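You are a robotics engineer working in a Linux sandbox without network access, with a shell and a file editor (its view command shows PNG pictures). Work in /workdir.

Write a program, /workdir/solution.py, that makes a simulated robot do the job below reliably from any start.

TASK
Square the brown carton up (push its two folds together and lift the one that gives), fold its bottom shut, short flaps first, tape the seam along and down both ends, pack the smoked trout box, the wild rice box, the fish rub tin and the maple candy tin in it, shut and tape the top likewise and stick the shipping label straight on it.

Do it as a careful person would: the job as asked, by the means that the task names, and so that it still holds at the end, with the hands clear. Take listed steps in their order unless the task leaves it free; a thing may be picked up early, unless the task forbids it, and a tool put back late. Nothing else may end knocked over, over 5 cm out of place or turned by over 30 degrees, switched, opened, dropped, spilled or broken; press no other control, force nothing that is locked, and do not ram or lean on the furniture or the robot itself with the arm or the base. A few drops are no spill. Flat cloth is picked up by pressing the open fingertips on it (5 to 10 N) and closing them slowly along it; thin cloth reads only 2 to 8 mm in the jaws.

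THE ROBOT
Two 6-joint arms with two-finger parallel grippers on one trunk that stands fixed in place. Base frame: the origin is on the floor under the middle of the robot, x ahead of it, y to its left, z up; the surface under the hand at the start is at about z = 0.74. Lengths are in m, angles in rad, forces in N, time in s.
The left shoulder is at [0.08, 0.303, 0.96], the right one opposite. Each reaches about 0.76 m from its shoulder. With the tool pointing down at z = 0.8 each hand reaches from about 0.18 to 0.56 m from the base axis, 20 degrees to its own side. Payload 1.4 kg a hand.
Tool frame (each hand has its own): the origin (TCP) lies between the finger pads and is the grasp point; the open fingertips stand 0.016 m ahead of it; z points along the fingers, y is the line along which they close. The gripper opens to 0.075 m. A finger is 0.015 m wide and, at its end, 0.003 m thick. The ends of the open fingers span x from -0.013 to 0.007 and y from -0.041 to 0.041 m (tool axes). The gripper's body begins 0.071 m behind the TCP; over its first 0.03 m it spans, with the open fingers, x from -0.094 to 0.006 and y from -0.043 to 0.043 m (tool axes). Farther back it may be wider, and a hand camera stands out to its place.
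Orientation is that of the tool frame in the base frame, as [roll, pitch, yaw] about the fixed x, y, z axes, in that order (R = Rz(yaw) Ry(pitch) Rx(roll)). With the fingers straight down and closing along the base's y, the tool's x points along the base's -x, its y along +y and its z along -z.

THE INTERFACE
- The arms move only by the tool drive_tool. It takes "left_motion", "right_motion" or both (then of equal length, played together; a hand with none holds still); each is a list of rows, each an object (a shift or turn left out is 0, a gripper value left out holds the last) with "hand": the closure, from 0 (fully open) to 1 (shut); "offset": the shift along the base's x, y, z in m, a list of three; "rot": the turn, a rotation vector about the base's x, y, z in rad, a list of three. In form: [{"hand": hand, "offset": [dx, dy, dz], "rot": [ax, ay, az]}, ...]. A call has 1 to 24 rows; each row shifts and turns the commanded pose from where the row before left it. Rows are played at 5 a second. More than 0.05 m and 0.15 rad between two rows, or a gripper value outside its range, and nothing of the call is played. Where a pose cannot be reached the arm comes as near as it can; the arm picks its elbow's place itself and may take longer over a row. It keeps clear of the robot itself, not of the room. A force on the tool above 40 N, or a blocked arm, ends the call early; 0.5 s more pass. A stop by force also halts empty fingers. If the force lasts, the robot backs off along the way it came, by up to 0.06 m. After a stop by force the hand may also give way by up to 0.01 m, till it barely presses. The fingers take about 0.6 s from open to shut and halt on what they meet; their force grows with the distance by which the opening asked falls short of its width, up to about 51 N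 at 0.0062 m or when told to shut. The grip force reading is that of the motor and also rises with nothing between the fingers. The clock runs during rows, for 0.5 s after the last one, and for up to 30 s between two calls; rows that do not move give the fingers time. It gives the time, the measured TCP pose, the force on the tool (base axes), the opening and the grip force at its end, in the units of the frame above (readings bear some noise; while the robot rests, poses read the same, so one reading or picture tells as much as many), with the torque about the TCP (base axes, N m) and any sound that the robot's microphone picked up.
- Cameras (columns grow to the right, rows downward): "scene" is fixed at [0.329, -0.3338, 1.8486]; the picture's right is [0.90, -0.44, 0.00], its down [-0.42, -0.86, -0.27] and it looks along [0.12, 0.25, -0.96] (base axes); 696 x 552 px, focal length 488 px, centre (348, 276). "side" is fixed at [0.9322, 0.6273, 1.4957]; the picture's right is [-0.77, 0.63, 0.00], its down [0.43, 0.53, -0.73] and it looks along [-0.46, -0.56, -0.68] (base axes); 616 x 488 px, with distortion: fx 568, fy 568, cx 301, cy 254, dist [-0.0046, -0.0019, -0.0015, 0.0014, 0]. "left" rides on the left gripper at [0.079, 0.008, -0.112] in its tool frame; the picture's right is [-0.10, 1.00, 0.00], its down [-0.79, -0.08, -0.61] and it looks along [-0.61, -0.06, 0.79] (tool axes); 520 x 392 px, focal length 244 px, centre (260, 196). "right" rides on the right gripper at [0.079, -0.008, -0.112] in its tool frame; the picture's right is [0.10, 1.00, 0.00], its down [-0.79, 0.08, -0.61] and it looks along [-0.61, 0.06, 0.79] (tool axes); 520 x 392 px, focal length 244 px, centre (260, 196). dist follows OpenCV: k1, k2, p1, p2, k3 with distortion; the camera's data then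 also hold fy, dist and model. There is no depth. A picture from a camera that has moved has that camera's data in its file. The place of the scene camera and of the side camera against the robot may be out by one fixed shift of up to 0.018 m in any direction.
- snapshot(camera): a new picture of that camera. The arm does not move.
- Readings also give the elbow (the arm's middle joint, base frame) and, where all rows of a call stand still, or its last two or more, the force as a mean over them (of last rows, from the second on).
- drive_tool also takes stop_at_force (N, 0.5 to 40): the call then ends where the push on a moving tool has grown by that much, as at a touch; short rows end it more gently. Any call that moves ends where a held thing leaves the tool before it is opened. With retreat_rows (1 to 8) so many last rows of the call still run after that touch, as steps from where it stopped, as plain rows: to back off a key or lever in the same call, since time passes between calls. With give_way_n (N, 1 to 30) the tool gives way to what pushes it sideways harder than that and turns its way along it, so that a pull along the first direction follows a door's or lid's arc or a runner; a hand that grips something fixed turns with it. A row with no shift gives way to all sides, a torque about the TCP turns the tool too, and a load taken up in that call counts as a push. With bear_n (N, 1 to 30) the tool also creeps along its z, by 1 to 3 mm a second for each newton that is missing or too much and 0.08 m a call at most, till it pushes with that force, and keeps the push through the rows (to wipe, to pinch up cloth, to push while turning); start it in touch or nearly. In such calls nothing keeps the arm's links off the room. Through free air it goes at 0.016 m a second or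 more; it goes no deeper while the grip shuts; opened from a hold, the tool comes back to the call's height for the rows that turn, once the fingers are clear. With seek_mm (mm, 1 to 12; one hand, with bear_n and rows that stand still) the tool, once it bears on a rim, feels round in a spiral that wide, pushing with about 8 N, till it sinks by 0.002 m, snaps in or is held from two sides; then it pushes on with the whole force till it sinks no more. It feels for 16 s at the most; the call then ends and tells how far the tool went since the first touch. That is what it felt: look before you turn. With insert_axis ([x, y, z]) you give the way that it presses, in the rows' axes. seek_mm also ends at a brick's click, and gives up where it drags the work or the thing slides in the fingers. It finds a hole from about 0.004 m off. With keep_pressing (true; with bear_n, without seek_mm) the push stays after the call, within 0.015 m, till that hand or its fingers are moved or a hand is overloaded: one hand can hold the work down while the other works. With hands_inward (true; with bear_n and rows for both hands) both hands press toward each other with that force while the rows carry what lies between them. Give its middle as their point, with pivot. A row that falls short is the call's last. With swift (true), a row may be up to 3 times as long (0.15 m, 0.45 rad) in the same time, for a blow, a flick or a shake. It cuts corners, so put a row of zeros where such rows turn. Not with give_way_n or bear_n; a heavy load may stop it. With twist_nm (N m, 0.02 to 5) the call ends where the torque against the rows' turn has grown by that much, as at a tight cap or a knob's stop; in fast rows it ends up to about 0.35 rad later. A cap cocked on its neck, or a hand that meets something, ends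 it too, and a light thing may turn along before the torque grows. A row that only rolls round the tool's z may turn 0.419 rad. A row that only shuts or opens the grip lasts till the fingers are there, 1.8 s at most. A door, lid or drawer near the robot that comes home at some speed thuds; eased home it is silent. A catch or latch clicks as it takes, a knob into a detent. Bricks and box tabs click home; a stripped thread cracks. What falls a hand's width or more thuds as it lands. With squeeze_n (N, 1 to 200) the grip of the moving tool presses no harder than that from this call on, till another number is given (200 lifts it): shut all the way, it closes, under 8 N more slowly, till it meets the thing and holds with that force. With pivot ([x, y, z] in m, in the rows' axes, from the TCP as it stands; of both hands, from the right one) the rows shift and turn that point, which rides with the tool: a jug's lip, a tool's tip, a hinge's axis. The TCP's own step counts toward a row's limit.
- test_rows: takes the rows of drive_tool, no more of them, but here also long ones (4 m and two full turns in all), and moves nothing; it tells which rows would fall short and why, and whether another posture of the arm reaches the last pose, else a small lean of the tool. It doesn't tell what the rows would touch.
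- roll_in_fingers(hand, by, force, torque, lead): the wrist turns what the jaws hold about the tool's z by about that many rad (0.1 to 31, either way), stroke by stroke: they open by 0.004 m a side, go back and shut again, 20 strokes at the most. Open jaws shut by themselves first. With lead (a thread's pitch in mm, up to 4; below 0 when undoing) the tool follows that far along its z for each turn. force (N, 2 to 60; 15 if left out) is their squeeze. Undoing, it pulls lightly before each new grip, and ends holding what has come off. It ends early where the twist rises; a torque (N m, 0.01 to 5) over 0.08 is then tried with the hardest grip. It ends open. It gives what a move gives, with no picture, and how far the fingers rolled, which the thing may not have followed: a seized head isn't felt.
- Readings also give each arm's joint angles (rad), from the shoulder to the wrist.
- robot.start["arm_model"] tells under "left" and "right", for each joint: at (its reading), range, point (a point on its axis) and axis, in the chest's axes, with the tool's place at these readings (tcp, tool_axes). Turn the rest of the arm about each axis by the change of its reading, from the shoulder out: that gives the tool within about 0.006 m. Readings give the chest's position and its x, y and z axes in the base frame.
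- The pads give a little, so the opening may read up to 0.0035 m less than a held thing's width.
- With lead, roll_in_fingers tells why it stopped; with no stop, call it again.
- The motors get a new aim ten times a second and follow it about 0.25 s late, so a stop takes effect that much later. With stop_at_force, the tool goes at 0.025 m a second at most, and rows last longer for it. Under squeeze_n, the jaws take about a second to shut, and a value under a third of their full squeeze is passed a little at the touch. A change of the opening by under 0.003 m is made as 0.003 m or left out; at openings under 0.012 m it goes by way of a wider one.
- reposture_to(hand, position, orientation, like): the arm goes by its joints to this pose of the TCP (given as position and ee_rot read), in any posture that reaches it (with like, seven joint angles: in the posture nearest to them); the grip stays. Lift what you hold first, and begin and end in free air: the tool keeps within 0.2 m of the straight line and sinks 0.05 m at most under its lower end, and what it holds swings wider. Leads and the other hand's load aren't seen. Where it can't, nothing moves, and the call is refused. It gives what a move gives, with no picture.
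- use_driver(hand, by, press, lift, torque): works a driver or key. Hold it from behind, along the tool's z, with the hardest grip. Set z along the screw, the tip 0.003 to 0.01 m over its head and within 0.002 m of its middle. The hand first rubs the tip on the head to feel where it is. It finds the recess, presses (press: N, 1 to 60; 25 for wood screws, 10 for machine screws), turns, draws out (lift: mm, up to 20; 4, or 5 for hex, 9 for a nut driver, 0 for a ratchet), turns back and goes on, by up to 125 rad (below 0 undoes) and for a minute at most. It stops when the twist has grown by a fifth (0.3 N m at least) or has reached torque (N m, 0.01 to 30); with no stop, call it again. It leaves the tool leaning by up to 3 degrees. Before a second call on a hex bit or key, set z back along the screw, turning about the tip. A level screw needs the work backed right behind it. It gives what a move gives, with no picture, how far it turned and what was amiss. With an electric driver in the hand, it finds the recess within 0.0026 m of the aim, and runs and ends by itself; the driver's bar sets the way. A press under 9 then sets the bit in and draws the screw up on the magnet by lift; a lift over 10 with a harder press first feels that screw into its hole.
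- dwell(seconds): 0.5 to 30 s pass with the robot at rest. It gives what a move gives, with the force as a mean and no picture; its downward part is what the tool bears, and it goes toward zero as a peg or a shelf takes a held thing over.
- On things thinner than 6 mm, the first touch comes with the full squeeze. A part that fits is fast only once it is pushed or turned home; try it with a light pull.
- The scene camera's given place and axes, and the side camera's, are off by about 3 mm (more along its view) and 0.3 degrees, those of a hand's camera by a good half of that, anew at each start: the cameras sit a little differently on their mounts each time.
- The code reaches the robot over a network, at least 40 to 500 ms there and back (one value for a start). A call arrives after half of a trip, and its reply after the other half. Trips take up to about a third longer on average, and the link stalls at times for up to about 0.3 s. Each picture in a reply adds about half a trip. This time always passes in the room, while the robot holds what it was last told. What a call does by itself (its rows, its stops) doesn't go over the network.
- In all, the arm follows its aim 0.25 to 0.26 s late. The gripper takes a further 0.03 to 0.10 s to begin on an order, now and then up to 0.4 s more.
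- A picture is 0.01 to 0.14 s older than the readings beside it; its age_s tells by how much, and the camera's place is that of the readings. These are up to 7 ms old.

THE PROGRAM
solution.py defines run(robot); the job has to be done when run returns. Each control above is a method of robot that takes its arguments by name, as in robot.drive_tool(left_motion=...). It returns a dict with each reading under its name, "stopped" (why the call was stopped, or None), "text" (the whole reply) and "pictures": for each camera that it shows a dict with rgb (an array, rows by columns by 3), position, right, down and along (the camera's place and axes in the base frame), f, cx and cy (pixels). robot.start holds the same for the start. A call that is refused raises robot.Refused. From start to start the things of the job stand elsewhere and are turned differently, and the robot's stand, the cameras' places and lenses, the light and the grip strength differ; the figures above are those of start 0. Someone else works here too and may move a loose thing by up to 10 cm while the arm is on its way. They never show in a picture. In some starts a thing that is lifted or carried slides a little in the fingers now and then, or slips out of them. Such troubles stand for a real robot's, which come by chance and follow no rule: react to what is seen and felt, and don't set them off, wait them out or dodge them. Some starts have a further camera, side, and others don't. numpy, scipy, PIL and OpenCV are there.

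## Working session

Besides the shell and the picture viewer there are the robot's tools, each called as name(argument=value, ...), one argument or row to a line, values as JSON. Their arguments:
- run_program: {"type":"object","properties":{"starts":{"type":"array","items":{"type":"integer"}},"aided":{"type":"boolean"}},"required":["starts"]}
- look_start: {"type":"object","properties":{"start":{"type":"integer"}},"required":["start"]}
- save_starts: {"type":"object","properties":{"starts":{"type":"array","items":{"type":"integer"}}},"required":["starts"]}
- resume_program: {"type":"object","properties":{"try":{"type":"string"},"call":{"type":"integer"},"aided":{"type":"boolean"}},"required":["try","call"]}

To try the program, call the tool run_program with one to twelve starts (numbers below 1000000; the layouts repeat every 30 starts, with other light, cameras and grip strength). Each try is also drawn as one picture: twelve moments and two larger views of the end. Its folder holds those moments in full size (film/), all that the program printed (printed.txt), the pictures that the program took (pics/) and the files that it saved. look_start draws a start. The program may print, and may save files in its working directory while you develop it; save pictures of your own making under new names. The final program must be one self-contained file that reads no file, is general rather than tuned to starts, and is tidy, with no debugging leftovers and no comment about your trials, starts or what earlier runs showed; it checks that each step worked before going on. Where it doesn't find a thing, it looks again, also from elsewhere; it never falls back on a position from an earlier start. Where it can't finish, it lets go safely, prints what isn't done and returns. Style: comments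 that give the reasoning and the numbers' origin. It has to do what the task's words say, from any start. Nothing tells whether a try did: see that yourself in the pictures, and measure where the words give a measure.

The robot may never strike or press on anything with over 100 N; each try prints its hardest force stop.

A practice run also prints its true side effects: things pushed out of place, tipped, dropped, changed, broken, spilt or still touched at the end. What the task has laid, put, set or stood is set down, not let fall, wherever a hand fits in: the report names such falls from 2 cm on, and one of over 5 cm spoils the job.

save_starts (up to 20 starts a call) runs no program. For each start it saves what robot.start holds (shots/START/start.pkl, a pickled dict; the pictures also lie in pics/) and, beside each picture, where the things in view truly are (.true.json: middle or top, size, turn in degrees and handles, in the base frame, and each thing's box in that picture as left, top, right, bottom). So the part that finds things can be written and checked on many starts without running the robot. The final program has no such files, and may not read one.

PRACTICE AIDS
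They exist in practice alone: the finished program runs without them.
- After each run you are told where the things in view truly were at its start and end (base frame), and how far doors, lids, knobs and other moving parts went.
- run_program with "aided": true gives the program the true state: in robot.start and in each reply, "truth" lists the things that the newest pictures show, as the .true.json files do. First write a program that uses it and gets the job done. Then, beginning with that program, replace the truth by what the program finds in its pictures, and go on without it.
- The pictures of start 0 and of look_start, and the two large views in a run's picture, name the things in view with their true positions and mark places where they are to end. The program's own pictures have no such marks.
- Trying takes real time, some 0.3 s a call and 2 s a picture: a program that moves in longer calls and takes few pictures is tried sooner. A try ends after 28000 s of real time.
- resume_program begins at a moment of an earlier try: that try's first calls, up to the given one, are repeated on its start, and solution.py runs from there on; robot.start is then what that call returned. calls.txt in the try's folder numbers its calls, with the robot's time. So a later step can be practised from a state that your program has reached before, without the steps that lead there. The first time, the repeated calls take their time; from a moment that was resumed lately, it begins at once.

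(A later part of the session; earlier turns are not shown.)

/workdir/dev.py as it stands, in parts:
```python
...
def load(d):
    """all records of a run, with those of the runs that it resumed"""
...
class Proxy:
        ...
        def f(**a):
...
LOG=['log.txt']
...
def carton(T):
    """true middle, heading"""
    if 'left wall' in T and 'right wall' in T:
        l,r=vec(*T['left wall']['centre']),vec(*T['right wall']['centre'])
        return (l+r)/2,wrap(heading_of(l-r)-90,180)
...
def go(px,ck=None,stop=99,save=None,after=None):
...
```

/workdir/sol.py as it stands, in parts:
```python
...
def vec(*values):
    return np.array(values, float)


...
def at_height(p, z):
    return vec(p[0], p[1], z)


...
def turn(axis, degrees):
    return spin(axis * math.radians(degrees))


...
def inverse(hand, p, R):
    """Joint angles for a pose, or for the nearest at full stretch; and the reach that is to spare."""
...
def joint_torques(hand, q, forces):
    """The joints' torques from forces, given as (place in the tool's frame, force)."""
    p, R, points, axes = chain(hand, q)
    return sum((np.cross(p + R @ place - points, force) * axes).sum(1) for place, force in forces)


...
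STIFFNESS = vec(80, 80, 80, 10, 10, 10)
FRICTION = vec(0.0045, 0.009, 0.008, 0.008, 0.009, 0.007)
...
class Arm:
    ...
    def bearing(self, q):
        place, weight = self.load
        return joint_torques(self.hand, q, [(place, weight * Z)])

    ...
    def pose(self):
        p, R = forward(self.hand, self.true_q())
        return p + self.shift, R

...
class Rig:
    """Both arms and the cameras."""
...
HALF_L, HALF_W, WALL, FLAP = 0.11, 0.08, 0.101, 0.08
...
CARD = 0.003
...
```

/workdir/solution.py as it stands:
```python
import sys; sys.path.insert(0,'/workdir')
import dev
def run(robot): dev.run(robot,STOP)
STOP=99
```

run_program(
  starts=[2,19,21,23,8,10],
  aided=true,
)

```text
start 2: the program ran to its end; ended at 459 s after 227 calls; force stops 0; side effects: post carton front bottom is still touched; picture: runs/088_start2/film.png
truly, at the start (base frame, m): brown carton middle [0.442, -0.006, 0.742], turned -77.0 degrees; smoked trout box middle [0.325, 0.241, 0.754], turned 119.0 degrees; brown carton inside top [0.399, -0.016, 0.823], turned -77.0 degrees; wild rice box middle [0.462, 0.411, 0.758], turned 36.0 degrees; fish rub tin middle [0.47, 0.194, 0.759], turned 95.0 degrees; maple candy tin middle [0.607, 0.275, 0.759], turned 88.0 degrees; shipping label middle [0.552, -0.555, 0.815], turned -110.0 degrees; blue tape gun middle [0.405, -0.379, 0.769], turned 1.0 degrees; label feeder middle [0.577, -0.564, 0.777], turned -110.0 degrees; brown carton right bottom flap middle [0.4, -0.211, 0.745], turned to -0.0 degrees (shut 90.0, open 0.0); brown carton back bottom flap middle [0.39, -0.182, 0.751], turned to 0.0 degrees (shut 90.0, open 0.0); brown carton right wall middle [0.486, -0.191, 0.745], turned to 2.0 degrees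 (shut 90.0, open 0.0); brown carton back wall middle [0.479, -0.161, 0.751], turned to 178.0 degrees (shut 90.0, open 0.0)
truly, at the end (base frame, m): brown carton middle [0.373, -0.11, 0.871], turned -108.0 degrees; smoked trout box middle [0.326, 0.356, 0.754], turned 150.0 degrees; brown carton inside top [0.451, -0.136, 0.916], turned -108.0 degrees; wild rice box middle [0.462, 0.411, 0.758], turned 36.0 degrees; fish rub tin middle [0.355, 0.447, 0.759], turned 95.0 degrees; maple candy tin middle [0.524, 0.34, 0.759], turned 88.0 degrees; shipping label middle [0.552, -0.555, 0.815], turned -110.0 degrees; brown carton left bottom flap middle [0.476, -0.066, 0.919], turned to 88.4 degrees (shut 90.0, open 0.0); brown carton front bottom flap middle [0.408, -0.121, 0.941], turned to 62.9 degrees (shut 90.0, open 0.0); brown carton left wall middle [0.487, -0.027, 0.871], turned to 92.1 degrees (shut 90.0, open 0.0); brown carton back bottom flap middle [0.508, -0.148, 0.955], turned to 35.0 degrees (shut 90.0, open 0.0); brown carton right bottom flap middle [0.428, -0.2, 0.915], turned to 94.6 degrees (shut 90.0, open 0.0); brown carton back wall middle [0.531, -0.156, 0.872], turned to 87.9 degrees (shut 90.0, open 0.0); brown carton left top flap middle [0.487, -0.027, 0.784], turned to 0.0 degrees (shut 90.0, open 0.0); brown carton front top flap middle [0.373, -0.11, 0.78], turned to 0.2 degrees (shut 90.0, open 0.0); brown carton right wall middle [0.417, -0.239, 0.871], turned to 92.1 degrees (shut 90.0, open 0.0)
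truly, parts that move: brown carton right bottom flap turns from 90 (shut) to 0 (open) degrees: -0 at the start, -0 to 155.5 on the way, 94.6 at the end; brown carton back bottom flap turns from 90 (shut) to 0 (open) degrees: 0 at the start, -20.1 to 74.1 on the way, 35 at the end; brown carton right wall turns from 90 (shut) to 0 (open) degrees: 2 at the start, 2 to 92.3 on the way, 92.1 at the end; brown carton back wall turns from 90 (shut) to 0 (open) degrees: 178 at the start, 45 to 178 on the way, 87.9 at the end; brown carton left bottom flap turns from 90 (shut) to 0 (open) degrees: 0 at the start, -4.9 to 128.6 on the way, 88.4 at the end; brown carton left wall turns from 90 (shut) to 0 (open) degrees: 2 at the start, 2 to 135 on the way, 92.1 at the end; brown carton left top flap turns from 90 (shut) to 0 (open) degrees: 0 at the start, 0 to 0 on the way, 0 at the end; brown carton front top flap turns from 90 (shut) to 0 (open) degrees: 0 at the start, -1 to 2.1 on the way, 0.2 at the end
225 FAILED the long flaps did not lie flat @shut_bottom:1712 fold_shut:1618 hold_seam:1610

start 19: the program ran to its end; ended at 589 s after 244 calls; force stops 0; side effects: post gun is still touched; picture: runs/088_start19/film.png
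truly, at the start (base frame, m): brown carton middle [0.298, 0.118, 0.742], turned -74.0 degrees; smoked trout box middle [0.236, 0.407, 0.754], turned -85.0 degrees; brown carton inside top [0.256, 0.105, 0.823], turned -74.0 degrees; wild rice box middle [0.359, 0.424, 0.758], turned 171.0 degrees; fish rub tin middle [0.401, 0.308, 0.759], turned -86.0 degrees; maple candy tin middle [0.502, 0.335, 0.759], turned -58.0 degrees; shipping label middle [0.459, -0.416, 0.815], turned -112.0 degrees; brown carton back bottom flap middle [0.256, -0.061, 0.751], turned to 0.0 degrees (shut 90.0, open 0.0); brown carton back wall middle [0.343, -0.036, 0.751], turned to 178.0 degrees (shut 90.0, open 0.0); brown carton front bottom flap middle [0.211, 0.092, 0.742], turned to 0.0 degrees (shut 90.0, open 0.0); brown carton left bottom flap middle [0.206, 0.122, 0.748], turned to 0.0 degrees (shut 90.0, open 0.0); brown carton left wall middle [0.29, 0.147, 0.748], turned to 2.0 degrees (shut 90.0, open 0.0); brown carton back top flap middle [0.431, -0.01, 0.751], turned to 0.0 degrees (shut 90.0, open 0.0); brown carton front top flap middle [0.386, 0.144, 0.742], turned to 0.0 degrees (shut 90.0, open 0.0); brown carton left top flap middle [0.374, 0.171, 0.748], turned to 0.0 degrees (shut 90.0, open 0.0); blue tape gun middle [0.369, -0.238, 0.769], turned -6.0 degrees
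truly, at the end (base frame, m): brown carton middle [0.415, 0.193, 0.871], turned -91.0 degrees; smoked trout box middle [0.236, 0.407, 0.754], turned -85.0 degrees; brown carton inside top [0.497, 0.191, 0.916], turned -91.0 degrees; wild rice box middle [0.359, 0.424, 0.758], turned 171.0 degrees; fish rub tin middle [0.481, 0.431, 0.759], turned -92.0 degrees; maple candy tin middle [0.502, 0.335, 0.759], turned -58.0 degrees; shipping label middle [0.459, -0.416, 0.815], turned -112.0 degrees; blue tape gun middle [0.504, 0.1, 1.03], turned -101.0 degrees; brown carton back bottom flap middle [0.561, 0.187, 0.959], turned to 25.5 degrees (shut 90.0, open 0.0); brown carton right bottom flap middle [0.496, 0.119, 0.916], turned to 93.3 degrees (shut 90.0, open 0.0); brown carton front bottom flap middle [0.453, 0.192, 0.937], turned to 69.1 degrees (shut 90.0, open 0.0); brown carton left bottom flap middle [0.497, 0.261, 0.919], turned to 88.9 degrees (shut 90.0, open 0.0); brown carton right wall middle [0.495, 0.078, 0.871], turned to 88.8 degrees (shut 90.0, open 0.0); brown carton back wall middle [0.579, 0.187, 0.871], turned to 91.2 degrees (shut 90.0, open 0.0); brown carton left wall middle [0.499, 0.302, 0.871], turned to 88.8 degrees (shut 90.0, open 0.0); brown carton right top flap middle [0.495, 0.078, 0.784], turned to -0.0 degrees (shut 90.0, open 0.0)
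truly, parts that move: brown carton back bottom flap turns from 90 (shut) to 0 (open) degrees: 0 at the start, -18.3 to 71.7 on the way, 25.5 at the end; brown carton back wall turns from 90 (shut) to 0 (open) degrees: 178 at the start, 45 to 178 on the way, 91.2 at the end; brown carton front bottom flap turns from 90 (shut) to 0 (open) degrees: 0 at the start, -3.7 to 90 on the way, 69.1 at the end; brown carton left bottom flap turns from 90 (shut) to 0 (open) degrees: 0 at the start, -6.7 to 132.1 on the way, 88.9 at the end; brown carton left wall turns from 90 (shut) to 0 (open) degrees: 2 at the start, 2 to 135 on the way, 88.8 at the end; brown carton back top flap turns from 90 (shut) to 0 (open) degrees: 0 at the start, -2.4 to 5.7 on the way, 5.7 at the end; brown carton front top flap turns from 90 (shut) to 0 (open) degrees: 0 at the start, -0.3 to 7.6 on the way, 7.6 at the end; brown carton left top flap turns from 90 (shut) to 0 (open) degrees: 0 at the start, 0 to 0 on the way, 0 at the end
242 FAILED the tape was not cut @tape_bottom:1716 tape_seam:1704 lay_tape:1692

start 21: the program ran to its end; ended at 914 s after 493 calls; force stops 0; side effects: post gun is still touched; picture: runs/088_start21/film.png
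truly, at the start (base frame, m): brown carton middle [0.421, 0.097, 0.742], turned 12.0 degrees; smoked trout box middle [0.334, 0.402, 0.754], turned -85.0 degrees; brown carton inside top [0.431, 0.054, 0.823], turned 12.0 degrees; wild rice box middle [0.565, 0.547, 0.758], turned -126.0 degrees; fish rub tin middle [0.673, 0.361, 0.759], turned -155.0 degrees; maple candy tin middle [0.482, 0.426, 0.759], turned 100.0 degrees; shipping label middle [0.437, -0.432, 0.815], turned -69.0 degrees; brown carton left bottom flap middle [0.411, 0.005, 0.748], turned to 0.0 degrees (shut 90.0, open 0.0); brown carton left wall middle [0.392, 0.091, 0.748], turned to 2.0 degrees (shut 90.0, open 0.0); brown carton front bottom flap middle [0.441, 0.008, 0.742], turned to 0.0 degrees (shut 90.0, open 0.0); brown carton left top flap middle [0.373, 0.176, 0.748], turned to 0.0 degrees (shut 90.0, open 0.0); brown carton front top flap middle [0.402, 0.186, 0.742], turned to 0.0 degrees (shut 90.0, open 0.0); blue tape gun middle [0.527, -0.189, 0.769], turned 24.0 degrees; brown carton back top flap middle [0.558, 0.22, 0.751], turned to 0.0 degrees (shut 90.0, open 0.0); brown carton right top flap middle [0.588, 0.223, 0.745], turned to -0.0 degrees (shut 90.0, open 0.0); brown carton back bottom flap middle [0.597, 0.042, 0.751], turned to 0.0 degrees (shut 90.0, open 0.0)
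truly, at the end (base frame, m): wild rice box middle [0.46, -0.107, 0.789], turned 178.0 degrees; maple candy tin middle [0.515, -0.042, 0.767], turned 8.0 degrees; shipping label middle [0.437, -0.432, 0.815], turned -69.0 degrees; blue tape gun middle [0.481, 0.168, 0.941], turned -92.0 degrees; brown carton left wall middle [0.473, 0.001, 0.792], turned to 91.5 degrees (shut 90.0, open 0.0); brown carton left top flap middle [0.469, -0.04, 0.84], turned to 88.5 degrees (shut 90.0, open 0.0); brown carton back top flap middle [0.416, -0.105, 0.868], turned to 51.8 degrees (shut 90.0, open 0.0); brown carton front top flap middle [0.524, -0.117, 0.876], turned to 34.8 degrees (shut 90.0, open 0.0); brown carton back wall middle [0.384, -0.103, 0.792], turned to 88.5 degrees (shut 90.0, open 0.0); leaflet middle [0.842, 0.132, 0.873], turned -91.0 degrees; brown carton right top flap middle [0.462, -0.182, 0.836], turned to 95.0 degrees (shut 90.0, open 0.0); brown carton right bottom flap middle [0.462, -0.182, 0.745], turned to 89.7 degrees (shut 90.0, open 0.0)
truly, parts that move: brown carton left bottom flap turns from 90 (shut) to 0 (open) degrees: 0 at the start, -5.9 to 132.9 on the way, 89.7 at the end; brown carton left wall turns from 90 (shut) to 0 (open) degrees: 2 at the start, 2 to 135 on the way, 91.5 at the end; brown carton front bottom flap turns from 90 (shut) to 0 (open) degrees: 0 at the start, -5.3 to 90.3 on the way, 90 at the end; brown carton left top flap turns from 90 (shut) to 0 (open) degrees: 0 at the start, -5.5 to 128.1 on the way, 88.5 at the end; brown carton front top flap turns from 90 (shut) to 0 (open) degrees: 0 at the start, -3.1 to 73.5 on the way, 34.8 at the end; brown carton back top flap turns from 90 (shut) to 0 (open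) degrees: 0 at the start, -8.3 to 90.3 on the way, 51.8 at the end; brown carton right top flap turns from 90 (shut) to 0 (open) degrees: -0 at the start, -0.1 to 157.5 on the way, 95 at the end; brown carton back bottom flap turns from 90 (shut) to 0 (open) degrees: 0 at the start, -19 to 90.3 on the way, 90 at the end
491 FAILED the tape was not cut @tape_top:1724 tape_seam:1704 lay_tape:1692

start 23: the program ran to its end; ended at 810 s after 432 calls; force stops 0; side effects: post carton back top is still touched; post carton front top is still touched; picture: runs/088_start23/film.png
truly, at the start (base frame, m): brown carton middle [0.488, 0.127, 0.742], turned -82.0 degrees; smoked trout box middle [0.529, 0.463, 0.754], turned 90.0 degrees; brown carton inside top [0.444, 0.121, 0.823], turned -82.0 degrees; wild rice box middle [0.359, 0.31, 0.758], turned -111.0 degrees; fish rub tin middle [0.364, 0.444, 0.759], turned 51.0 degrees; maple candy tin middle [0.599, 0.327, 0.759], turned -26.0 degrees; shipping label middle [0.354, -0.459, 0.815], turned -85.0 degrees; brown carton back bottom flap middle [0.42, -0.044, 0.751], turned to 0.0 degrees (shut 90.0, open 0.0); brown carton right bottom flap middle [0.428, -0.073, 0.745], turned to -0.0 degrees (shut 90.0, open 0.0); brown carton front bottom flap middle [0.398, 0.114, 0.742], turned to 0.0 degrees (shut 90.0, open 0.0); brown carton left bottom flap middle [0.397, 0.145, 0.748], turned to 0.0 degrees (shut 90.0, open 0.0); brown carton back wall middle [0.511, -0.031, 0.751], turned to 178.0 degrees (shut 90.0, open 0.0); brown carton right wall middle [0.515, -0.061, 0.745], turned to 2.0 degrees (shut 90.0, open 0.0); brown carton left wall middle [0.484, 0.157, 0.748], turned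 to 2.0 degrees (shut 90.0, open 0.0); blue tape gun middle [0.422, -0.255, 0.769], turned -23.0 degrees; brown carton left top flap middle [0.57, 0.169, 0.748], turned to 0.0 degrees (shut 90.0, open 0.0)
truly, at the end (base frame, m): brown carton middle [0.535, -0.139, 0.792], turned -101.0 degrees; wild rice box middle [0.455, -0.117, 0.789], turned 170.0 degrees; maple candy tin middle [0.51, -0.062, 0.767], turned -127.0 degrees; shipping label middle [0.354, -0.459, 0.815], turned -85.0 degrees; brown carton left top flap middle [0.468, -0.051, 0.839], turned to 89.6 degrees (shut 90.0, open 0.0); brown carton left wall middle [0.476, -0.011, 0.792], turned to 91.5 degrees (shut 90.0, open 0.0); brown carton back top flap middle [0.415, -0.111, 0.845], turned to 87.4 degrees (shut 90.0, open 0.0); brown carton front top flap middle [0.513, -0.135, 0.877], turned to 33.9 degrees (shut 90.0, open 0.0); brown carton left bottom flap middle [0.467, -0.051, 0.745], turned to 89.7 degrees (shut 90.0, open 0.0); brown carton back wall middle [0.375, -0.103, 0.793], turned to 88.5 degrees (shut 90.0, open 0.0); brown carton right top flap middle [0.442, -0.191, 0.836], turned to 94.2 degrees (shut 90.0, open 0.0); brown carton right bottom flap middle [0.442, -0.191, 0.746], turned to 91.0 degrees (shut 90.0, open 0.0); brown carton right wall middle [0.433, -0.231, 0.792], turned to 91.5 degrees (shut 90.0, open 0.0); blue tape gun middle [0.286, -0.279, 0.769], turned -79.0 degrees; leaflet middle [0.789, 0.013, 0.873], turned -81.0 degrees; label feeder middle [0.38, -0.457, 0.777], turned -85.0 degrees
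truly, parts that move: brown carton back bottom flap turns from 90 (shut) to 0 (open) degrees: 0 at the start, -17.2 to 90.8 on the way, 90 at the end; brown carton right bottom flap turns from 90 (shut) to 0 (open) degrees: -0 at the start, -1.1 to 155.6 on the way, 91 at the end; brown carton front bottom flap turns from 90 (shut) to 0 (open) degrees: 0 at the start, -0.5 to 90.3 on the way, 90 at the end; brown carton left bottom flap turns from 90 (shut) to 0 (open) degrees: 0 at the start, -5.9 to 130.2 on the way, 89.7 at the end; brown carton back wall turns from 90 (shut) to 0 (open) degrees: 178 at the start, 45 to 178 on the way, 88.5 at the end; brown carton right wall turns from 90 (shut) to 0 (open) degrees: 2 at the start, 2 to 135 on the way, 91.5 at the end; brown carton left wall turns from 90 (shut) to 0 (open) degrees: 2 at the start, 2 to 135 on the way, 91.5 at the end; brown carton left top flap turns from 90 (shut) to 0 (open) degrees: 0 at the start, -5.4 to 122.3 on the way, 89.6 at the end
430 FAILED the long flaps did not lie flat @shut_top:1720 fold_shut:1618 hold_seam:1610

start 8: the program ran to its end; ended at 1050 s after 554 calls; force stops 0; side effects: none; picture: runs/088_start8/film.png
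truly, at the start (base frame, m): brown carton middle [0.382, -0.035, 0.742], turned -119.0 degrees; smoked trout box middle [0.355, 0.341, 0.754], turned 151.0 degrees; brown carton inside top [0.342, -0.014, 0.824], turned -119.0 degrees; wild rice box middle [0.301, 0.182, 0.758], turned 172.0 degrees; fish rub tin middle [0.456, 0.207, 0.759], turned -176.0 degrees; maple candy tin middle [0.538, 0.138, 0.759], turned 142.0 degrees; shipping label middle [0.325, -0.566, 0.815], turned -110.0 degrees; brown carton back wall middle [0.304, -0.175, 0.751], turned to 178.0 degrees (shut 90.0, open 0.0); brown carton back top flap middle [0.384, -0.219, 0.751], turned to 0.1 degrees (shut 90.0, open 0.0); brown carton right wall middle [0.289, -0.201, 0.744], turned to 2.0 degrees (shut 90.0, open 0.0); brown carton back bottom flap middle [0.224, -0.13, 0.751], turned to 0.0 degrees (shut 90.0, open 0.0); brown carton front top flap middle [0.461, -0.079, 0.742], turned to 0.0 degrees (shut 90.0, open 0.0); brown carton left wall middle [0.396, -0.009, 0.749], turned to 2.0 degrees (shut 90.0, open 0.0); brown carton left top flap middle [0.473, -0.051, 0.749], turned to 0.0 degrees (shut 90.0, open 0.0); blue tape gun middle [0.424, -0.328, 0.769], turned -6.0 degrees; brown carton left bottom flap middle [0.32, 0.034, 0.749], turned to 0.0 degrees (shut 90.0, open 0.0)
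truly, at the end (base frame, m): brown carton middle [0.531, -0.105, 0.792], turned -86.0 degrees; smoked trout box middle [0.435, -0.107, 0.757], turned -176.0 degrees; brown carton inside top [0.449, -0.11, 0.748], turned -86.0 degrees; wild rice box middle [0.442, -0.109, 0.789], turned -175.0 degrees; fish rub tin middle [0.405, -0.042, 0.767], turned 99.0 degrees; maple candy tin middle [0.483, -0.033, 0.767], turned -10.0 degrees; shipping label middle [0.415, -0.119, 0.845], turned 2.0 degrees; label feeder middle [0.35, -0.575, 0.777], turned -110.0 degrees
truly, parts that move: brown carton back wall turns from 90 (shut) to 0 (open) degrees: 178 at the start, 45 to 178 on the way, 88.1 at the end; brown carton back top flap turns from 90 (shut) to 0 (open) degrees: 0.1 at the start, -3 to 90.3 on the way, 90.3 at the end; brown carton right wall turns from 90 (shut) to 0 (open) degrees: 2 at the start, 2 to 135 on the way, 91.9 at the end; brown carton back bottom flap turns from 90 (shut) to 0 (open) degrees: 0 at the start, -19.3 to 90.7 on the way, 90 at the end; brown carton front top flap turns from 90 (shut) to 0 (open) degrees: 0 at the start, -3.3 to 90.4 on the way, 90.1 at the end; brown carton left wall turns from 90 (shut) to 0 (open) degrees: 2 at the start, 2 to 135 on the way, 91.9 at the end; brown carton left top flap turns from 90 (shut) to 0 (open) degrees: 0 at the start, -4.7 to 127.1 on the way, 90 at the end; brown carton left bottom flap turns from 90 (shut) to 0 (open) degrees: 0 at the start, -5.7 to 128.6 on the way, 89.7 at the end
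554 ok

start 10: the program ran to its end; ended at 984 s after 513 calls; force stops 0; side effects: post gun is still touched; picture: runs/088_start10/film.png
truly, at the start (base frame, m): brown carton middle [0.398, 0.083, 0.742], turned -86.0 degrees; smoked trout box middle [0.381, 0.377, 0.754], turned 40.0 degrees; brown carton inside top [0.354, 0.08, 0.823], turned -86.0 degrees; wild rice box middle [0.443, 0.261, 0.758], turned -160.0 degrees; fish rub tin middle [0.597, 0.423, 0.759], turned 168.0 degrees; maple candy tin middle [0.632, 0.306, 0.759], turned 35.0 degrees; shipping label middle [0.397, -0.43, 0.815], turned -128.0 degrees; brown carton back bottom flap middle [0.317, -0.082, 0.751], turned to 0.0 degrees (shut 90.0, open 0.0); brown carton back wall middle [0.409, -0.076, 0.751], turned to 178.0 degrees (shut 90.0, open 0.0); brown carton front bottom flap middle [0.307, 0.077, 0.742], turned to 0.0 degrees (shut 90.0, open 0.0); brown carton left bottom flap middle [0.309, 0.108, 0.748], turned to 0.0 degrees (shut 90.0, open 0.0); brown carton left wall middle [0.396, 0.113, 0.748], turned to 2.0 degrees (shut 90.0, open 0.0); brown carton back top flap middle [0.5, -0.07, 0.751], turned to 0.0 degrees (shut 90.0, open 0.0); brown carton front top flap middle [0.489, 0.089, 0.742], turned to 0.0 degrees (shut 90.0, open 0.0); brown carton left top flap middle [0.484, 0.119, 0.748], turned to 0.0 degrees (shut 90.0, open 0.0); blue tape gun middle [0.547, -0.233, 0.769], turned 3.0 degrees
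truly, at the end (base frame, m): brown carton middle [0.539, -0.134, 0.792], turned -99.0 degrees; wild rice box middle [0.46, -0.117, 0.789], turned 172.0 degrees; maple candy tin middle [0.512, -0.056, 0.767], turned -63.0 degrees; shipping label middle [0.397, -0.43, 0.815], turned -128.0 degrees; blue tape gun middle [0.495, 0.147, 0.935], turned -99.0 degrees; brown carton left wall middle [0.475, -0.009, 0.792], turned to 91.5 degrees (shut 90.0, open 0.0); brown carton left top flap middle [0.468, -0.049, 0.84], turned to 88.5 degrees (shut 90.0, open 0.0); brown carton back top flap middle [0.409, -0.11, 0.868], turned to 51.4 degrees (shut 90.0, open 0.0); brown carton front top flap middle [0.516, -0.131, 0.876], turned to 34.9 degrees (shut 90.0, open 0.0); brown carton back wall middle [0.378, -0.105, 0.792], turned to 88.5 degrees (shut 90.0, open 0.0); leaflet middle [0.849, 0.125, 0.873], turned -87.0 degrees; brown carton front bottom flap middle [0.499, -0.128, 0.742], turned to 90.0 degrees (shut 90.0, open 0.0); brown carton right top flap middle [0.449, -0.19, 0.836], turned to 94.9 degrees (shut 90.0, open 0.0); brown carton right bottom flap middle [0.449, -0.19, 0.746], turned to 90.0 degrees (shut 90.0, open 0.0); brown carton right wall middle [0.441, -0.23, 0.792], turned to 91.5 degrees (shut 90.0, open 0.0)
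truly, parts that move: brown carton back bottom flap turns from 90 (shut) to 0 (open) degrees: 0 at the start, -19.2 to 90.8 on the way, 90 at the end; brown carton back wall turns from 90 (shut) to 0 (open) degrees: 178 at the start, 45 to 178 on the way, 88.5 at the end; brown carton front bottom flap turns from 90 (shut) to 0 (open) degrees: 0 at the start, -0.1 to 90.4 on the way, 90 at the end; brown carton left bottom flap turns from 90 (shut) to 0 (open) degrees: 0 at the start, -5.3 to 137.1 on the way, 89.7 at the end; brown carton left wall turns from 90 (shut) to 0 (open) degrees: 2 at the start, 2 to 135 on the way, 91.5 at the end; brown carton back top flap turns from 90 (shut) to 0 (open) degrees: 0 at the start, -7.5 to 90.4 on the way, 51.4 at the end; brown carton front top flap turns from 90 (shut) to 0 (open) degrees: 0 at the start, -1.8 to 62.7 on the way, 34.9 at the end; brown carton left top flap turns from 90 (shut) to 0 (open) degrees: 0 at the start, -5.6 to 125.4 on the way, 88.5 at the end
511 FAILED the tape was not cut @tape_top:1724 tape_seam:1704 lay_tape:1692
```

View /workdir/runs/088_start8/film.png

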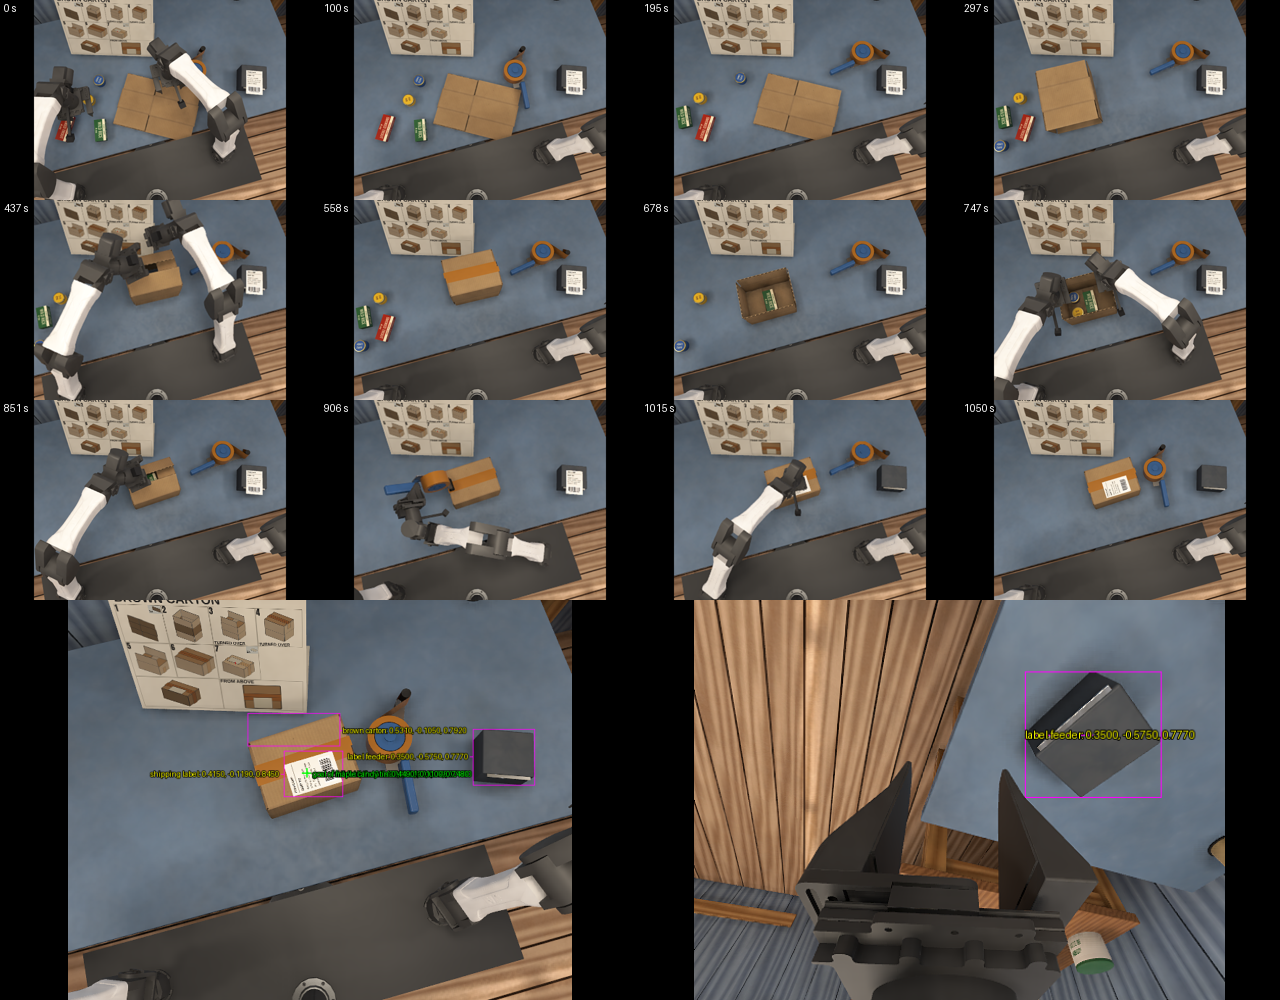

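```bash
cd /workdir; for s in 2 19 21 23 10 8; do echo "-- $s"; grep -E "fold_far_flap" runs/088_start$s/log.txt | sed 's/fold_far_flap//' | cut -c1-130 | grep -v '\*' | awk 'NR%11!=1' ; done | head -120
```

```text
-- 2
195 398s :1567 R[5,-1,3 r2 w55.4] c 454,-104,871 h4.4 t90 w90 B[96 95 3 2] 
196 399s :1571 L[4,2,5 r1 w35.9] R[-5,0,-7 r2 w50.8] c 448,-106,871 h1.8 t90 w92 B[96 95 5 16] 
197 400s :1571 L[3,2,5 r1 w35.9] R[-10,0,-9 r3 w51.0] c 448,-106,872 h1.5 t90 w92 B[96 95 5 25] 
198 402s :1571 L[3,2,5 r1 w36.0] R[-14,0,-13 r4 w51.2] c 448,-107,871 h0.8 t90 w92 B[96 95 4 45] 
199 403s :1571 L[5,2,5 r1 w35.9] R[-29,1,-20 r8 w50.7] c 447,-110,871 h-1.0 t90 w92 B[95 95 3 74] 
200 404s :1571 L[18,3,5 r4 w35.5] R[-49,-9,-38 r15 w50.3] c 440,-132,871 h-17.9 t90 w91 B[97 95 -3 35] 
201 405s :1571 L[6,1,2 r1 w35.4] R[-20,-17,-35 r9 w50.5] c 442,-133,871 h-16.9 t90 w90 B[104 101 -1 35] 
202 408s :1572 R[-19,-17,-35 r9 w50.5] 
203 411s :1573 R[-2,-2,-1 r0 w50.5] c 458,-130,871 h-10.6 t90 w88 B[105 95 -1 26] 
-- 19
167 412s :1567 R[4,2,1 r1 w54.7] c 450,-106,872 h4.4 t90 w91 B[105 94 3 2] 
168 414s :1571 L[-1,3,-1 r1 w35.2] R[-5,1,-7 r2 w50.2] c 444,-106,873 h2.6 t89 w92 B[106 94 3 14] 
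169 415s :1571 L[0,3,-2 r1 w35.5] R[-9,1,-10 r3 w50.6] c 444,-106,872 h2.6 t89 w92 B[105 94 2 24] T[0 - 2 -] 
170 417s :1571 L[-1,3,-2 r1 w35.5] R[-12,0,-13 r4 w50.6] c 443,-108,872 h2.1 t90 w92 B[105 94 2 42] T[0 - 2 -] 
171 418s :1571 L[1,3,-1 r0 w35.2] R[-27,1,-19 r8 w49.9] c 442,-111,871 h-0.3 t90 w92 B[105 94 0 72] 
172 420s :1571 L[14,2,2 r3 w34.9] R[-47,-8,-38 r16 w49.6] c 442,-126,871 h-12.6 t90 w92 B[101 94 -4 34] 
173 422s :1571 L[3,-1,0 r1 w34.9] R[-22,-15,-36 r10 w49.9] c 444,-127,871 h-10.8 t90 w91 B[105 101 -1 34] 
174 425s :1572 R[-22,-15,-36 r10 w49.9] c 444,-127,871 h-10.8 t90 w91 B[106 101 -1 34] 
175 428s :1573 R[0,2,2 r1 w49.9] c 453,-126,871 h-6.7 t90 w88 B[106 94 -1 26] 
-- 21
191 372s :1567 R[4,0,1 r1 w54.6] c 448,-112,872 h3.3 t90 w91 B[116 90 1 -0] 
192 373s :1571 L[-2,3,-5 r1 w35.6] R[-6,-1,-7 r3 w50.1] c 442,-114,872 h1.3 t89 w92 B[117 90 2 12] 
193 374s :1571 L[-2,3,-5 r1 w35.8] R[-11,-1,-9 r4 w50.1] c 442,-114,872 h1.3 t89 w92 B[116 90 2 22] 
194 375s :1571 L[-2,3,-5 r1 w35.8] R[-11,-1,-11 r4 w50.4] c 442,-115,871 h0.3 t90 w92 B[116 90 1 35] 
195 376s :1571 L[-2,3,-5 r1 w35.8] R[-13,-3,-16 r5 w50.4] c 438,-118,871 h-1.3 t90 w92 B[117 90 1 58] 
196 377s :1571 L[0,3,-4 r1 w35.6] R[-24,-6,-19 r7 w49.8] c 440,-118,871 h-1.8 t90 w92 B[117 90 -0 87] 
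197 378s :1571 L[2,2,-2 r1 w35.3] R[-24,-12,-19 r8 w49.0] c 456,-116,871 h0.8 t90 w90 B[113 93 -5 90] T[0 - -3 -] 
198 381s :1572 R[-24,-12,-19 r8 w49.0] 
199 384s :1573 R[-3,-1,-1 r0 w49.8] c 462,-113,871 h3.8 t90 w88 B[113 91 -2 44] 
414 773s :1565 R[-1,-1,3 r0 w55.2] 
417 776s :1571 L[3,4,3 r1 w35.8] R[-6,-1,-10 r2 w50.7] c 455,-106,792 h6.1 t90 w92 T[101 95 17 5] 
418 777s :1571 L[3,4,2 r1 w36.1] R[-9,0,-12 r3 w51.0] c 454,-106,792 h5.9 t90 w92 T[100 95 26 5] 
419 778s :1571 L[3,4,2 r1 w36.1] R[-15,-1,-16 r4 w51.0] c 454,-106,792 h5.6 t90 w92 T[101 95 48 5] 
420 779s :1571 L[3,4,2 r1 w36.1] R[-29,-1,-18 r7 w50.4] c 454,-108,792 h4.9 t90 w92 T[101 95 73 4] 
421 780s :1571 L[4,4,3 r1 w35.8] R[-29,-4,-19 r8 w49.8] c 454,-108,792 h4.6 t90 w92 T[101 95 68 -1] 
422 782s :1571 L[-1,2,2 r1 w35.8] R[-32,-8,-5 r8 w48.4] c 454,-108,792 h4.1 t90 w92 T[103 95 73 -8] 
423 784s :1572 R[-32,-8,-5 r8 w48.4] c 454,-108,792 h4.1 t90 w92 T[103 95 74 -8] 
424 787s :1573 R[-1,-1,-2 r0 w50.4]  T[106 95 33 -1] 
-- 23
178 343s :1567 R[2,0,-2 r0 w55.2] c 446,-110,872 h3.3 t90 w91 B[111 95 1 1] 
179 344s :1571 L[0,3,-1 r1 w35.1] R[-6,-1,-10 r3 w50.6] c 442,-112,872 h1.0 t90 w92 B[111 95 2 13] 
180 345s :1571 L[-1,3,-2 r0 w35.3] R[-10,1,-11 r4 w50.8] c 442,-112,872 h1.0 t90 w92 B[111 95 2 22] 
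181 346s :1571 L[-1,3,-2 r1 w35.5] R[-9,0,-12 r4 w51.0] c 442,-113,872 h0.3 t90 w92 B[110 95 2 33] 
182 347s :1571 L[-1,3,-2 r1 w35.3] R[-11,-3,-15 r4 w50.8] c 438,-116,871 h-2.3 t90 w92 B[111 95 1 54] 
183 348s :1571 L[0,3,-2 r1 w34.9] R[-18,-4,-17 r5 w50.4] c 438,-116,871 h-2.3 t90 w92 B[111 95 1 82] 
184 349s :1571 L[0,2,-1 r1 w34.7] R[7,-1,1 r3 w50.4] c 440,-116,871 h-2.3 t90 w92 B[111 95 1 91] 
185 352s :1572 R[7,-1,1 r3 w50.4] 
186 355s :1573 R[0,0,1 r1 w50.4] c 440,-116,871 h-2.3 t90 w92 B[111 95 1 51] 
396 748s :1565 R[-5,0,-4 r0 w55.4] 
400 753s :1571 L[0,3,4 r1 w35.3] R[-5,-4,-14 r2 w50.8] c 450,-105,792 h5.9 t90 w92 T[99 94 19 4] 
401 754s :1571 L[0,3,4 r1 w35.7] R[-7,-3,-15 r3 w51.0] c 449,-106,792 h5.6 t90 w92 T[99 94 26 4] 
402 755s :1571 L[-1,3,4 r1 w35.7] R[-13,-3,-18 r4 w51.0] c 449,-106,792 h5.1 t90 w92 T[99 94 48 4] 
403 756s :1571 L[5,3,4 r1 w35.3] R[-31,-3,-23 r8 w50.4] c 452,-110,792 h2.3 t90 w92 T[98 94 77 -0] 
404 757s :1571 L[12,4,5 r3 w35.1] R[-37,-8,-32 r11 w50.2] c 454,-118,792 h-2.8 t90 w92 T[97 94 36 -7] 
405 758s :1571 L[8,1,5 r2 w34.9] R[-22,-13,-29 r8 w50.4] c 453,-119,792 h-3.1 t90 w92 T[100 98 36 -1] 
406 761s :1572 R[-22,-13,-29 r8 w50.4] c 454,-119,792 h-2.8 t90 w92 T[100 98 36 -1] 
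407 764s :1573 R[-4,0,-7 r1 w50.4]  T[100 94 26 -1] 
-- 10
205 400s :1567 R[5,0,-1 r1 w54.8] c 454,-110,872 h3.3 t90 w91 B[110 94 2 1] 
206 402s :1571 L[1,3,-4 r1 w35.6] R[-6,0,-9 r3 w50.2] c 447,-112,873 h1.0 t89 w92 B[110 94 3 14] 
207 403s :1571 L[1,3,-4 r1 w35.9] R[-10,1,-10 r4 w50.5] c 447,-112,872 h1.0 t89 w92 B[109 94 2 23] T[0 - 2 -] 
208 404s :1571 L[1,3,-4 r1 w35.9] R[-8,0,-11 r3 w50.5] c 445,-114,871 h0.0 t90 w92 B[109 94 1 33] T[0 - 2 -] 
209 405s :1571 L[0,3,-4 r1 w35.9] R[-8,-1,-14 r3 w50.5] c 442,-116,871 h-1.8 t90 w92 B[110 94 1 55] T[0 - 2 -] 
210 406s :1571 L[3,3,-4 r1 w35.4] R[-24,-6,-20 r8 w49.7] c 446,-116,871 h-1.8 t90 w92 B[110 94 0 90] 
211 407s :1571 L[3,2,-3 r1 w35.4] R[10,0,4 r3 w49.7] c 446,-116,871 h-1.5 t90 w92 B[110 95 -0 91] 
212 410s :1572 R[10,1,4 r3 w49.7] 
213 413s :1573 R[0,-2,-2 r0 w49.7] c 446,-116,871 h-1.8 t90 w92 B[110 94 0 52] 
419 808s :1565 R[1,0,0 r1 w55.1] 
421 811s :1571 L[0,3,0 r1 w35.4] R[-4,0,-12 r2 w50.5] c 453,-107,792 h6.7 t90 w92 T[102 95 20 4] 
422 812s :1571 L[-1,3,-1 r1 w35.4] R[-5,0,-13 r2 w50.8] c 452,-108,792 h6.4 t90 w92 T[102 95 27 3] 
423 813s :1571 L[-1,3,-1 r1 w35.4] R[-11,-1,-16 r4 w50.8] c 452,-108,792 h5.6 t90 w92 T[102 95 49 3] 
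424 814s :1571 L[11,4,0 r3 w35.4] R[-44,-2,-27 r13 w49.7] c 458,-119,792 h-1.3 t90 w92 T[100 95 37 -8] 
425 815s :1571 L[11,3,1 r3 w35.1] R[-36,-7,-31 r11 w49.7] c 456,-120,792 h-1.8 t90 w92 T[100 95 37 -7] 
426 816s :1571 L[5,1,0 r1 w34.8] R[-22,-12,-25 r8 w50.0] c 456,-120,792 h-1.8 t90 w92 T[104 99 37 -2] 
427 819s :1572 R[-22,-12,-25 r8 w50.0] 
428 822s :1573 R[-1,-2,-7 r1 w50.2]  T[104 95 27 -2] 
-- 8
205 394s :1567 R[6,-1,-1 r1 w55.2] c 450,-106,872 h4.6 t90 w90 B[103 95 2 0] 
206 395s :1571 L[-1,2,1 r0 w35.2] R[-5,-2,-9 r2 w50.4] c 444,-108,873 h2.8 t89 w92 B[104 95 3 14] 
207 396s :1571 L[-1,3,1 r0 w35.7] R[-10,-2,-11 r4 w50.6] c 444,-108,872 h2.8 t89 w92 B[103 95 2 23] 
208 397s :1571 L[-1,3,1 r1 w35.7] R[-8,-2,-12 r3 w50.8] c 444,-108,872 h2.6 t90 w92 B[103 95 2 36] T[0 - 2 -] 
209 398s :1571 L[-1,3,1 r1 w35.4] R[-12,-3,-17 r5 w50.6] c 442,-110,871 h0.8 t90 w92 B[103 95 1 63] T[0 - 2 -] 
210 399s :1571 L[4,3,1 r1 w35.2] R[-33,-6,-25 r11 w49.9] c 446,-111,871 h0.3 t90 w92 B[103 95 -2 74] 
211 400s :1571 L[2,1,2 r1 w35.0] R[-22,-9,-18 r8 w49.0] c 454,-111,871 h1.3 t90 w91 B[103 95 -6 91] T[0 - -3 -] 
212 403s :1572 R[-22,-9,-18 r8 w49.0] c 454,-111,871 h1.3 t90 w91 B[104 95 -6 91] T[0 - -3 -] 
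213 406s :1573 R[0,-1,0 r0 w49.9] c 462,-108,871 h4.4 t90 w90 B[104 95 -2 42] 
426 798s :1565 R[1,0,2 r0 w55.4] 
430 802s :1571 L[1,2,5 r0 w35.0] R[-2,-3,-9 r2 w50.8] c 452,-105,792 h5.9 t90 w92 T[96 95 17 5] 
431 803s :1571 L[1,3,5 r0 w35.2] R[-6,-3,-12 r3 w51.1] c 452,-106,792 h5.9 t90 w92 T[96 95 26 5] 
432 804s :1571 L[1,3,5 r0 w35.4] R[-11,-3,-16 r4 w51.1] c 450,-106,792 h5.4 t90 w92 T[96 95 47 5] 
433 805s :1571 L[1,2,5 r0 w35.2] R[-23,-1,-18 r6 w50.4] c 450,-106,792 h5.1 t90 w92 T[96 95 72 5] 
434 806s :1571 L[1,2,5 r0 w35.0] R[-14,0,-13 r4 w50.1] c 450,-106,792 h5.1 t90 w92 T[96 95 81 5] 
435 808s :1571 L[0,1,6 r1 w34.7] R[14,0,4 r4 w50.6] c 450,-106,792 h5.1 t90 w92 T[96 95 90 4] 
436 810s :1572 R[14,-1,4 r4 w50.6] 
437 813s :1573 R[2,1,-4 r0 w50.4]  T[96 95 51 4] 
```

```bash
cd /workdir && cat > fm.py <<'E'
# fm.py RUN_S... : force estimate and moment on the long flaps from a record
import dev,sol,sys,glob
from sol import *
import sol
key=sys.argv[1]
def force(A):
    q=A.read_q; tau=STIFFNESS*(inverse(A.hand,*A.sent)[0]-q-FRICTION*A.rubbing-A.trim)-A.bearing(q)
    J=np.array([joint_torques(A.hand,q,[(A.contact,e)]) for e in np.eye(3)]).T; w=1/(STIFFNESS*FRICTION)
    return np.linalg.lstsq(J*w[:,None],tau*w,rcond=None)[0]
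if __name__=='__main__':
  a=sys.argv[2].split('_'); d=glob.glob('/workdir/runs/%s_start%s'%(a[0].zfill(3),a[1]))[0]; rec=dev.load(d); dev.LOG[0]='/dev/null'
  C=Rig.call
  def call(self,c,**k):
    r=C(self,c,**k); f=sys._getframe(1)
    while f and f.f_code.co_name!='fold_%s_flap'%key: f=f.f_back
    if f and 'force' in f.f_locals and c=='drive_tool':
        L=f.f_locals; fl=L[key]; A=self.right if key=='far' else self.left; T=self.robot.truth; cc=dev.carton(T)
        F=force(A); p,R=A.pose(); tip=p+R@vec(0,-np.sign(R[:,1]@fl.inward)*A.opening/2,.016)
        e='bottom' if fl.hinge[2]>.9 else 'top'; nm={('far','bottom'):'back',('far','top'):'front',('near','bottom'):'front',('near','top'):'back'}[key,e]
        t=T.get('%s %s flap'%(nm,e),{}).get('now',np.nan)
        h=at_height(cc[0],fl.hinge[2])-fl.inward*HALF_W if cc else fl.hinge
        v=tip-h; v0=tip-fl.hinge; n=turn(fl.axis,t)@fl.inward; u=turn(fl.axis,t)@Z
        print(self.robot.n,'plan %d %.1f'%(L['angle'],L['force']),'true %.0f'%t,'est %.0f r%.0f'%(math.degrees(math.atan2(v0@fl.inward+CARD,v0[2])),math.hypot(v0@fl.inward,v0[2])*1e3),'r %.0f off %.0f'%(v@u*1e3,v@n*1e3),'Fn %.1f Fr %.1f M %.2f'%(F@n,F@u,np.cross(v,F)@fl.axis))
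    return r
  Rig.call=call
  try: dev.go(dev.Proxy(None,rec,max(rec)))
  except dev.Diverged: pass
E
for s in 2 21 23 8; do echo "-- $s"; ./py fm.py far 088_$s | awk '!seen[$3$4$6]++' ; done
```

```text
-- 2
196 plan 8 4.0 true 16 est 13 r61 r 59 off -9 Fn 3.6 Fr 0.5 M 0.22
197 plan 15 7.0 true 25 est 25 r60 r 59 off -6 Fn 5.6 Fr 0.4 M 0.33
198 plan 25 9.5 true 45 est 42 r61 r 58 off -8 Fn 7.3 Fr 2.7 M 0.44
199 plan 40 10.5 true 74 est 68 r76 r 71 off -11 Fn 4.9 Fr 3.7 M 0.39
200 plan 60 10.5 true 35 est 95 r109 r 47 off 83 Fn 0.3 Fr -0.5 M 0.05
201 plan 90 10.5 true 35 est 111 r96 r 15 off 83 Fn 0.4 Fr -1.9 M 0.16
203 plan 90 10.5 true 26 est 23 r128 r 129 off -7 Fn -0.0 Fr 0.2 M -0.00
-- 21
192 plan 8 4.0 true 12 est 15 r60 r 57 off -10 Fn 2.8 Fr 0.2 M 0.17
193 plan 15 7.0 true 22 est 27 r60 r 56 off -6 Fn 5.1 Fr 0.1 M 0.29
194 plan 25 9.5 true 35 est 39 r61 r 55 off -7 Fn 7.5 Fr 0.8 M 0.42
195 plan 40 10.5 true 58 est 58 r64 r 52 off -10 Fn 7.6 Fr 3.0 M 0.43
196 plan 60 10.5 true 87 est 81 r83 r 70 off -10 Fn 6.4 Fr 2.1 M 0.47
197 plan 90 10.5 true 90 est 102 r96 r 97 off 20 Fn 7.2 Fr -2.5 M 0.75
199 plan 90 10.5 true 44 est 23 r129 r 126 off -42 Fn 0.0 Fr 0.7 M 0.03
417 plan 8 4.0 true 17 est 15 r57 r 57 off -7 Fn 3.6 Fr 1.8 M 0.21
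418 plan 15 7.0 true 26 est 26 r57 r 56 off -4 Fn 5.8 Fr 1.8 M 0.33
419 plan 25 9.5 true 48 est 44 r59 r 57 off -7 Fn 6.7 Fr 4.5 M 0.41
420 plan 40 10.5 true 73 est 67 r77 r 74 off -10 Fn 5.8 Fr 3.1 M 0.46
421 plan 60 10.5 true 68 est 82 r88 r 83 off 19 Fn 6.1 Fr 0.1 M 0.51
422 plan 90 10.5 true 73 est 93 r102 r 94 off 33 Fn 9.0 Fr -6.6 M 1.07
423 plan 90 10.5 true 74 est 93 r102 r 94 off 33 Fn 9.1 Fr -6.6 M 1.07
424 plan 90 10.5 true 33 est 22 r127 r 124 off -27 Fn -0.2 Fr 0.4 M -0.01
-- 23
179 plan 8 4.0 true 13 est 15 r57 r 55 off -11 Fn 3.4 Fr 1.1 M 0.20
180 plan 15 7.0 true 22 est 27 r58 r 54 off -7 Fn 5.8 Fr 1.3 M 0.32
181 plan 25 9.5 true 33 est 38 r59 r 53 off -6 Fn 8.1 Fr 2.1 M 0.44
182 plan 40 10.5 true 54 est 56 r63 r 51 off -8 Fn 7.5 Fr 3.5 M 0.41
183 plan 60 10.5 true 82 est 78 r77 r 63 off -8 Fn 6.0 Fr 2.5 M 0.39
184 plan 90 10.5 true 91 est 86 r60 r 46 off -5 Fn 9.3 Fr 0.5 M 0.43
186 plan 90 10.5 true 51 est 21 r129 r 100 off -76 Fn 0.1 Fr 0.5 M 0.05
400 plan 8 4.0 true 19 est 15 r53 r 53 off -7 Fn 4.6 Fr 2.5 M 0.26
401 plan 15 7.0 true 26 est 26 r53 r 53 off -4 Fn 7.0 Fr 2.7 M 0.38
402 plan 25 9.5 true 48 est 45 r57 r 56 off -6 Fn 7.3 Fr 5.1 M 0.44
403 plan 40 10.5 true 77 est 71 r77 r 77 off -9 Fn 4.9 Fr 4.0 M 0.41
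404 plan 60 10.5 true 36 est 91 r96 r 56 off 80 Fn 3.0 Fr 0.1 M 0.16
405 plan 90 10.5 true 36 est 107 r96 r 29 off 92 Fn 0.6 Fr -1.7 M 0.17
407 plan 90 10.5 true 26 est 24 r123 r 123 off -7 Fn 0.2 Fr 2.3 M 0.04
-- 8
206 plan 8 4.0 true 14 est 14 r58 r 56 off -9 Fn 3.5 Fr 1.2 M 0.21
207 plan 15 7.0 true 23 est 27 r58 r 55 off -4 Fn 5.3 Fr 0.7 M 0.30
208 plan 25 9.5 true 36 est 37 r58 r 54 off -7 Fn 8.0 Fr 2.5 M 0.45
209 plan 40 10.5 true 63 est 59 r63 r 54 off -10 Fn 6.3 Fr 4.5 M 0.38
210 plan 60 10.5 true 74 est 86 r92 r 85 off 18 Fn 5.1 Fr -0.1 M 0.44
211 plan 90 10.5 true 91 est 101 r94 r 94 off 18 Fn 6.8 Fr -2.1 M 0.67
213 plan 90 10.5 true 42 est 21 r129 r 127 off -39 Fn -0.3 Fr -0.0 M -0.04
430 plan 8 4.0 true 17 est 11 r58 r 57 off -8 Fn 3.9 Fr 2.0 M 0.24
431 plan 15 7.0 true 26 est 24 r57 r 57 off -4 Fn 6.0 Fr 2.1 M 0.35
432 plan 25 9.5 true 47 est 42 r58 r 57 off -8 Fn 7.0 Fr 4.2 M 0.44
433 plan 40 10.5 true 72 est 65 r71 r 70 off -11 Fn 4.8 Fr 4.8 M 0.39
434 plan 60 10.5 true 81 est 74 r74 r 73 off -10 Fn 5.5 Fr 3.7 M 0.44
435 plan 90 10.5 true 90 est 82 r53 r 52 off -9 Fn 9.7 Fr 1.5 M 0.52
437 plan 90 10.5 true 51 est 21 r124 r 106 off -64 Fn -0.7 Fr 0.9 M -0.02
```

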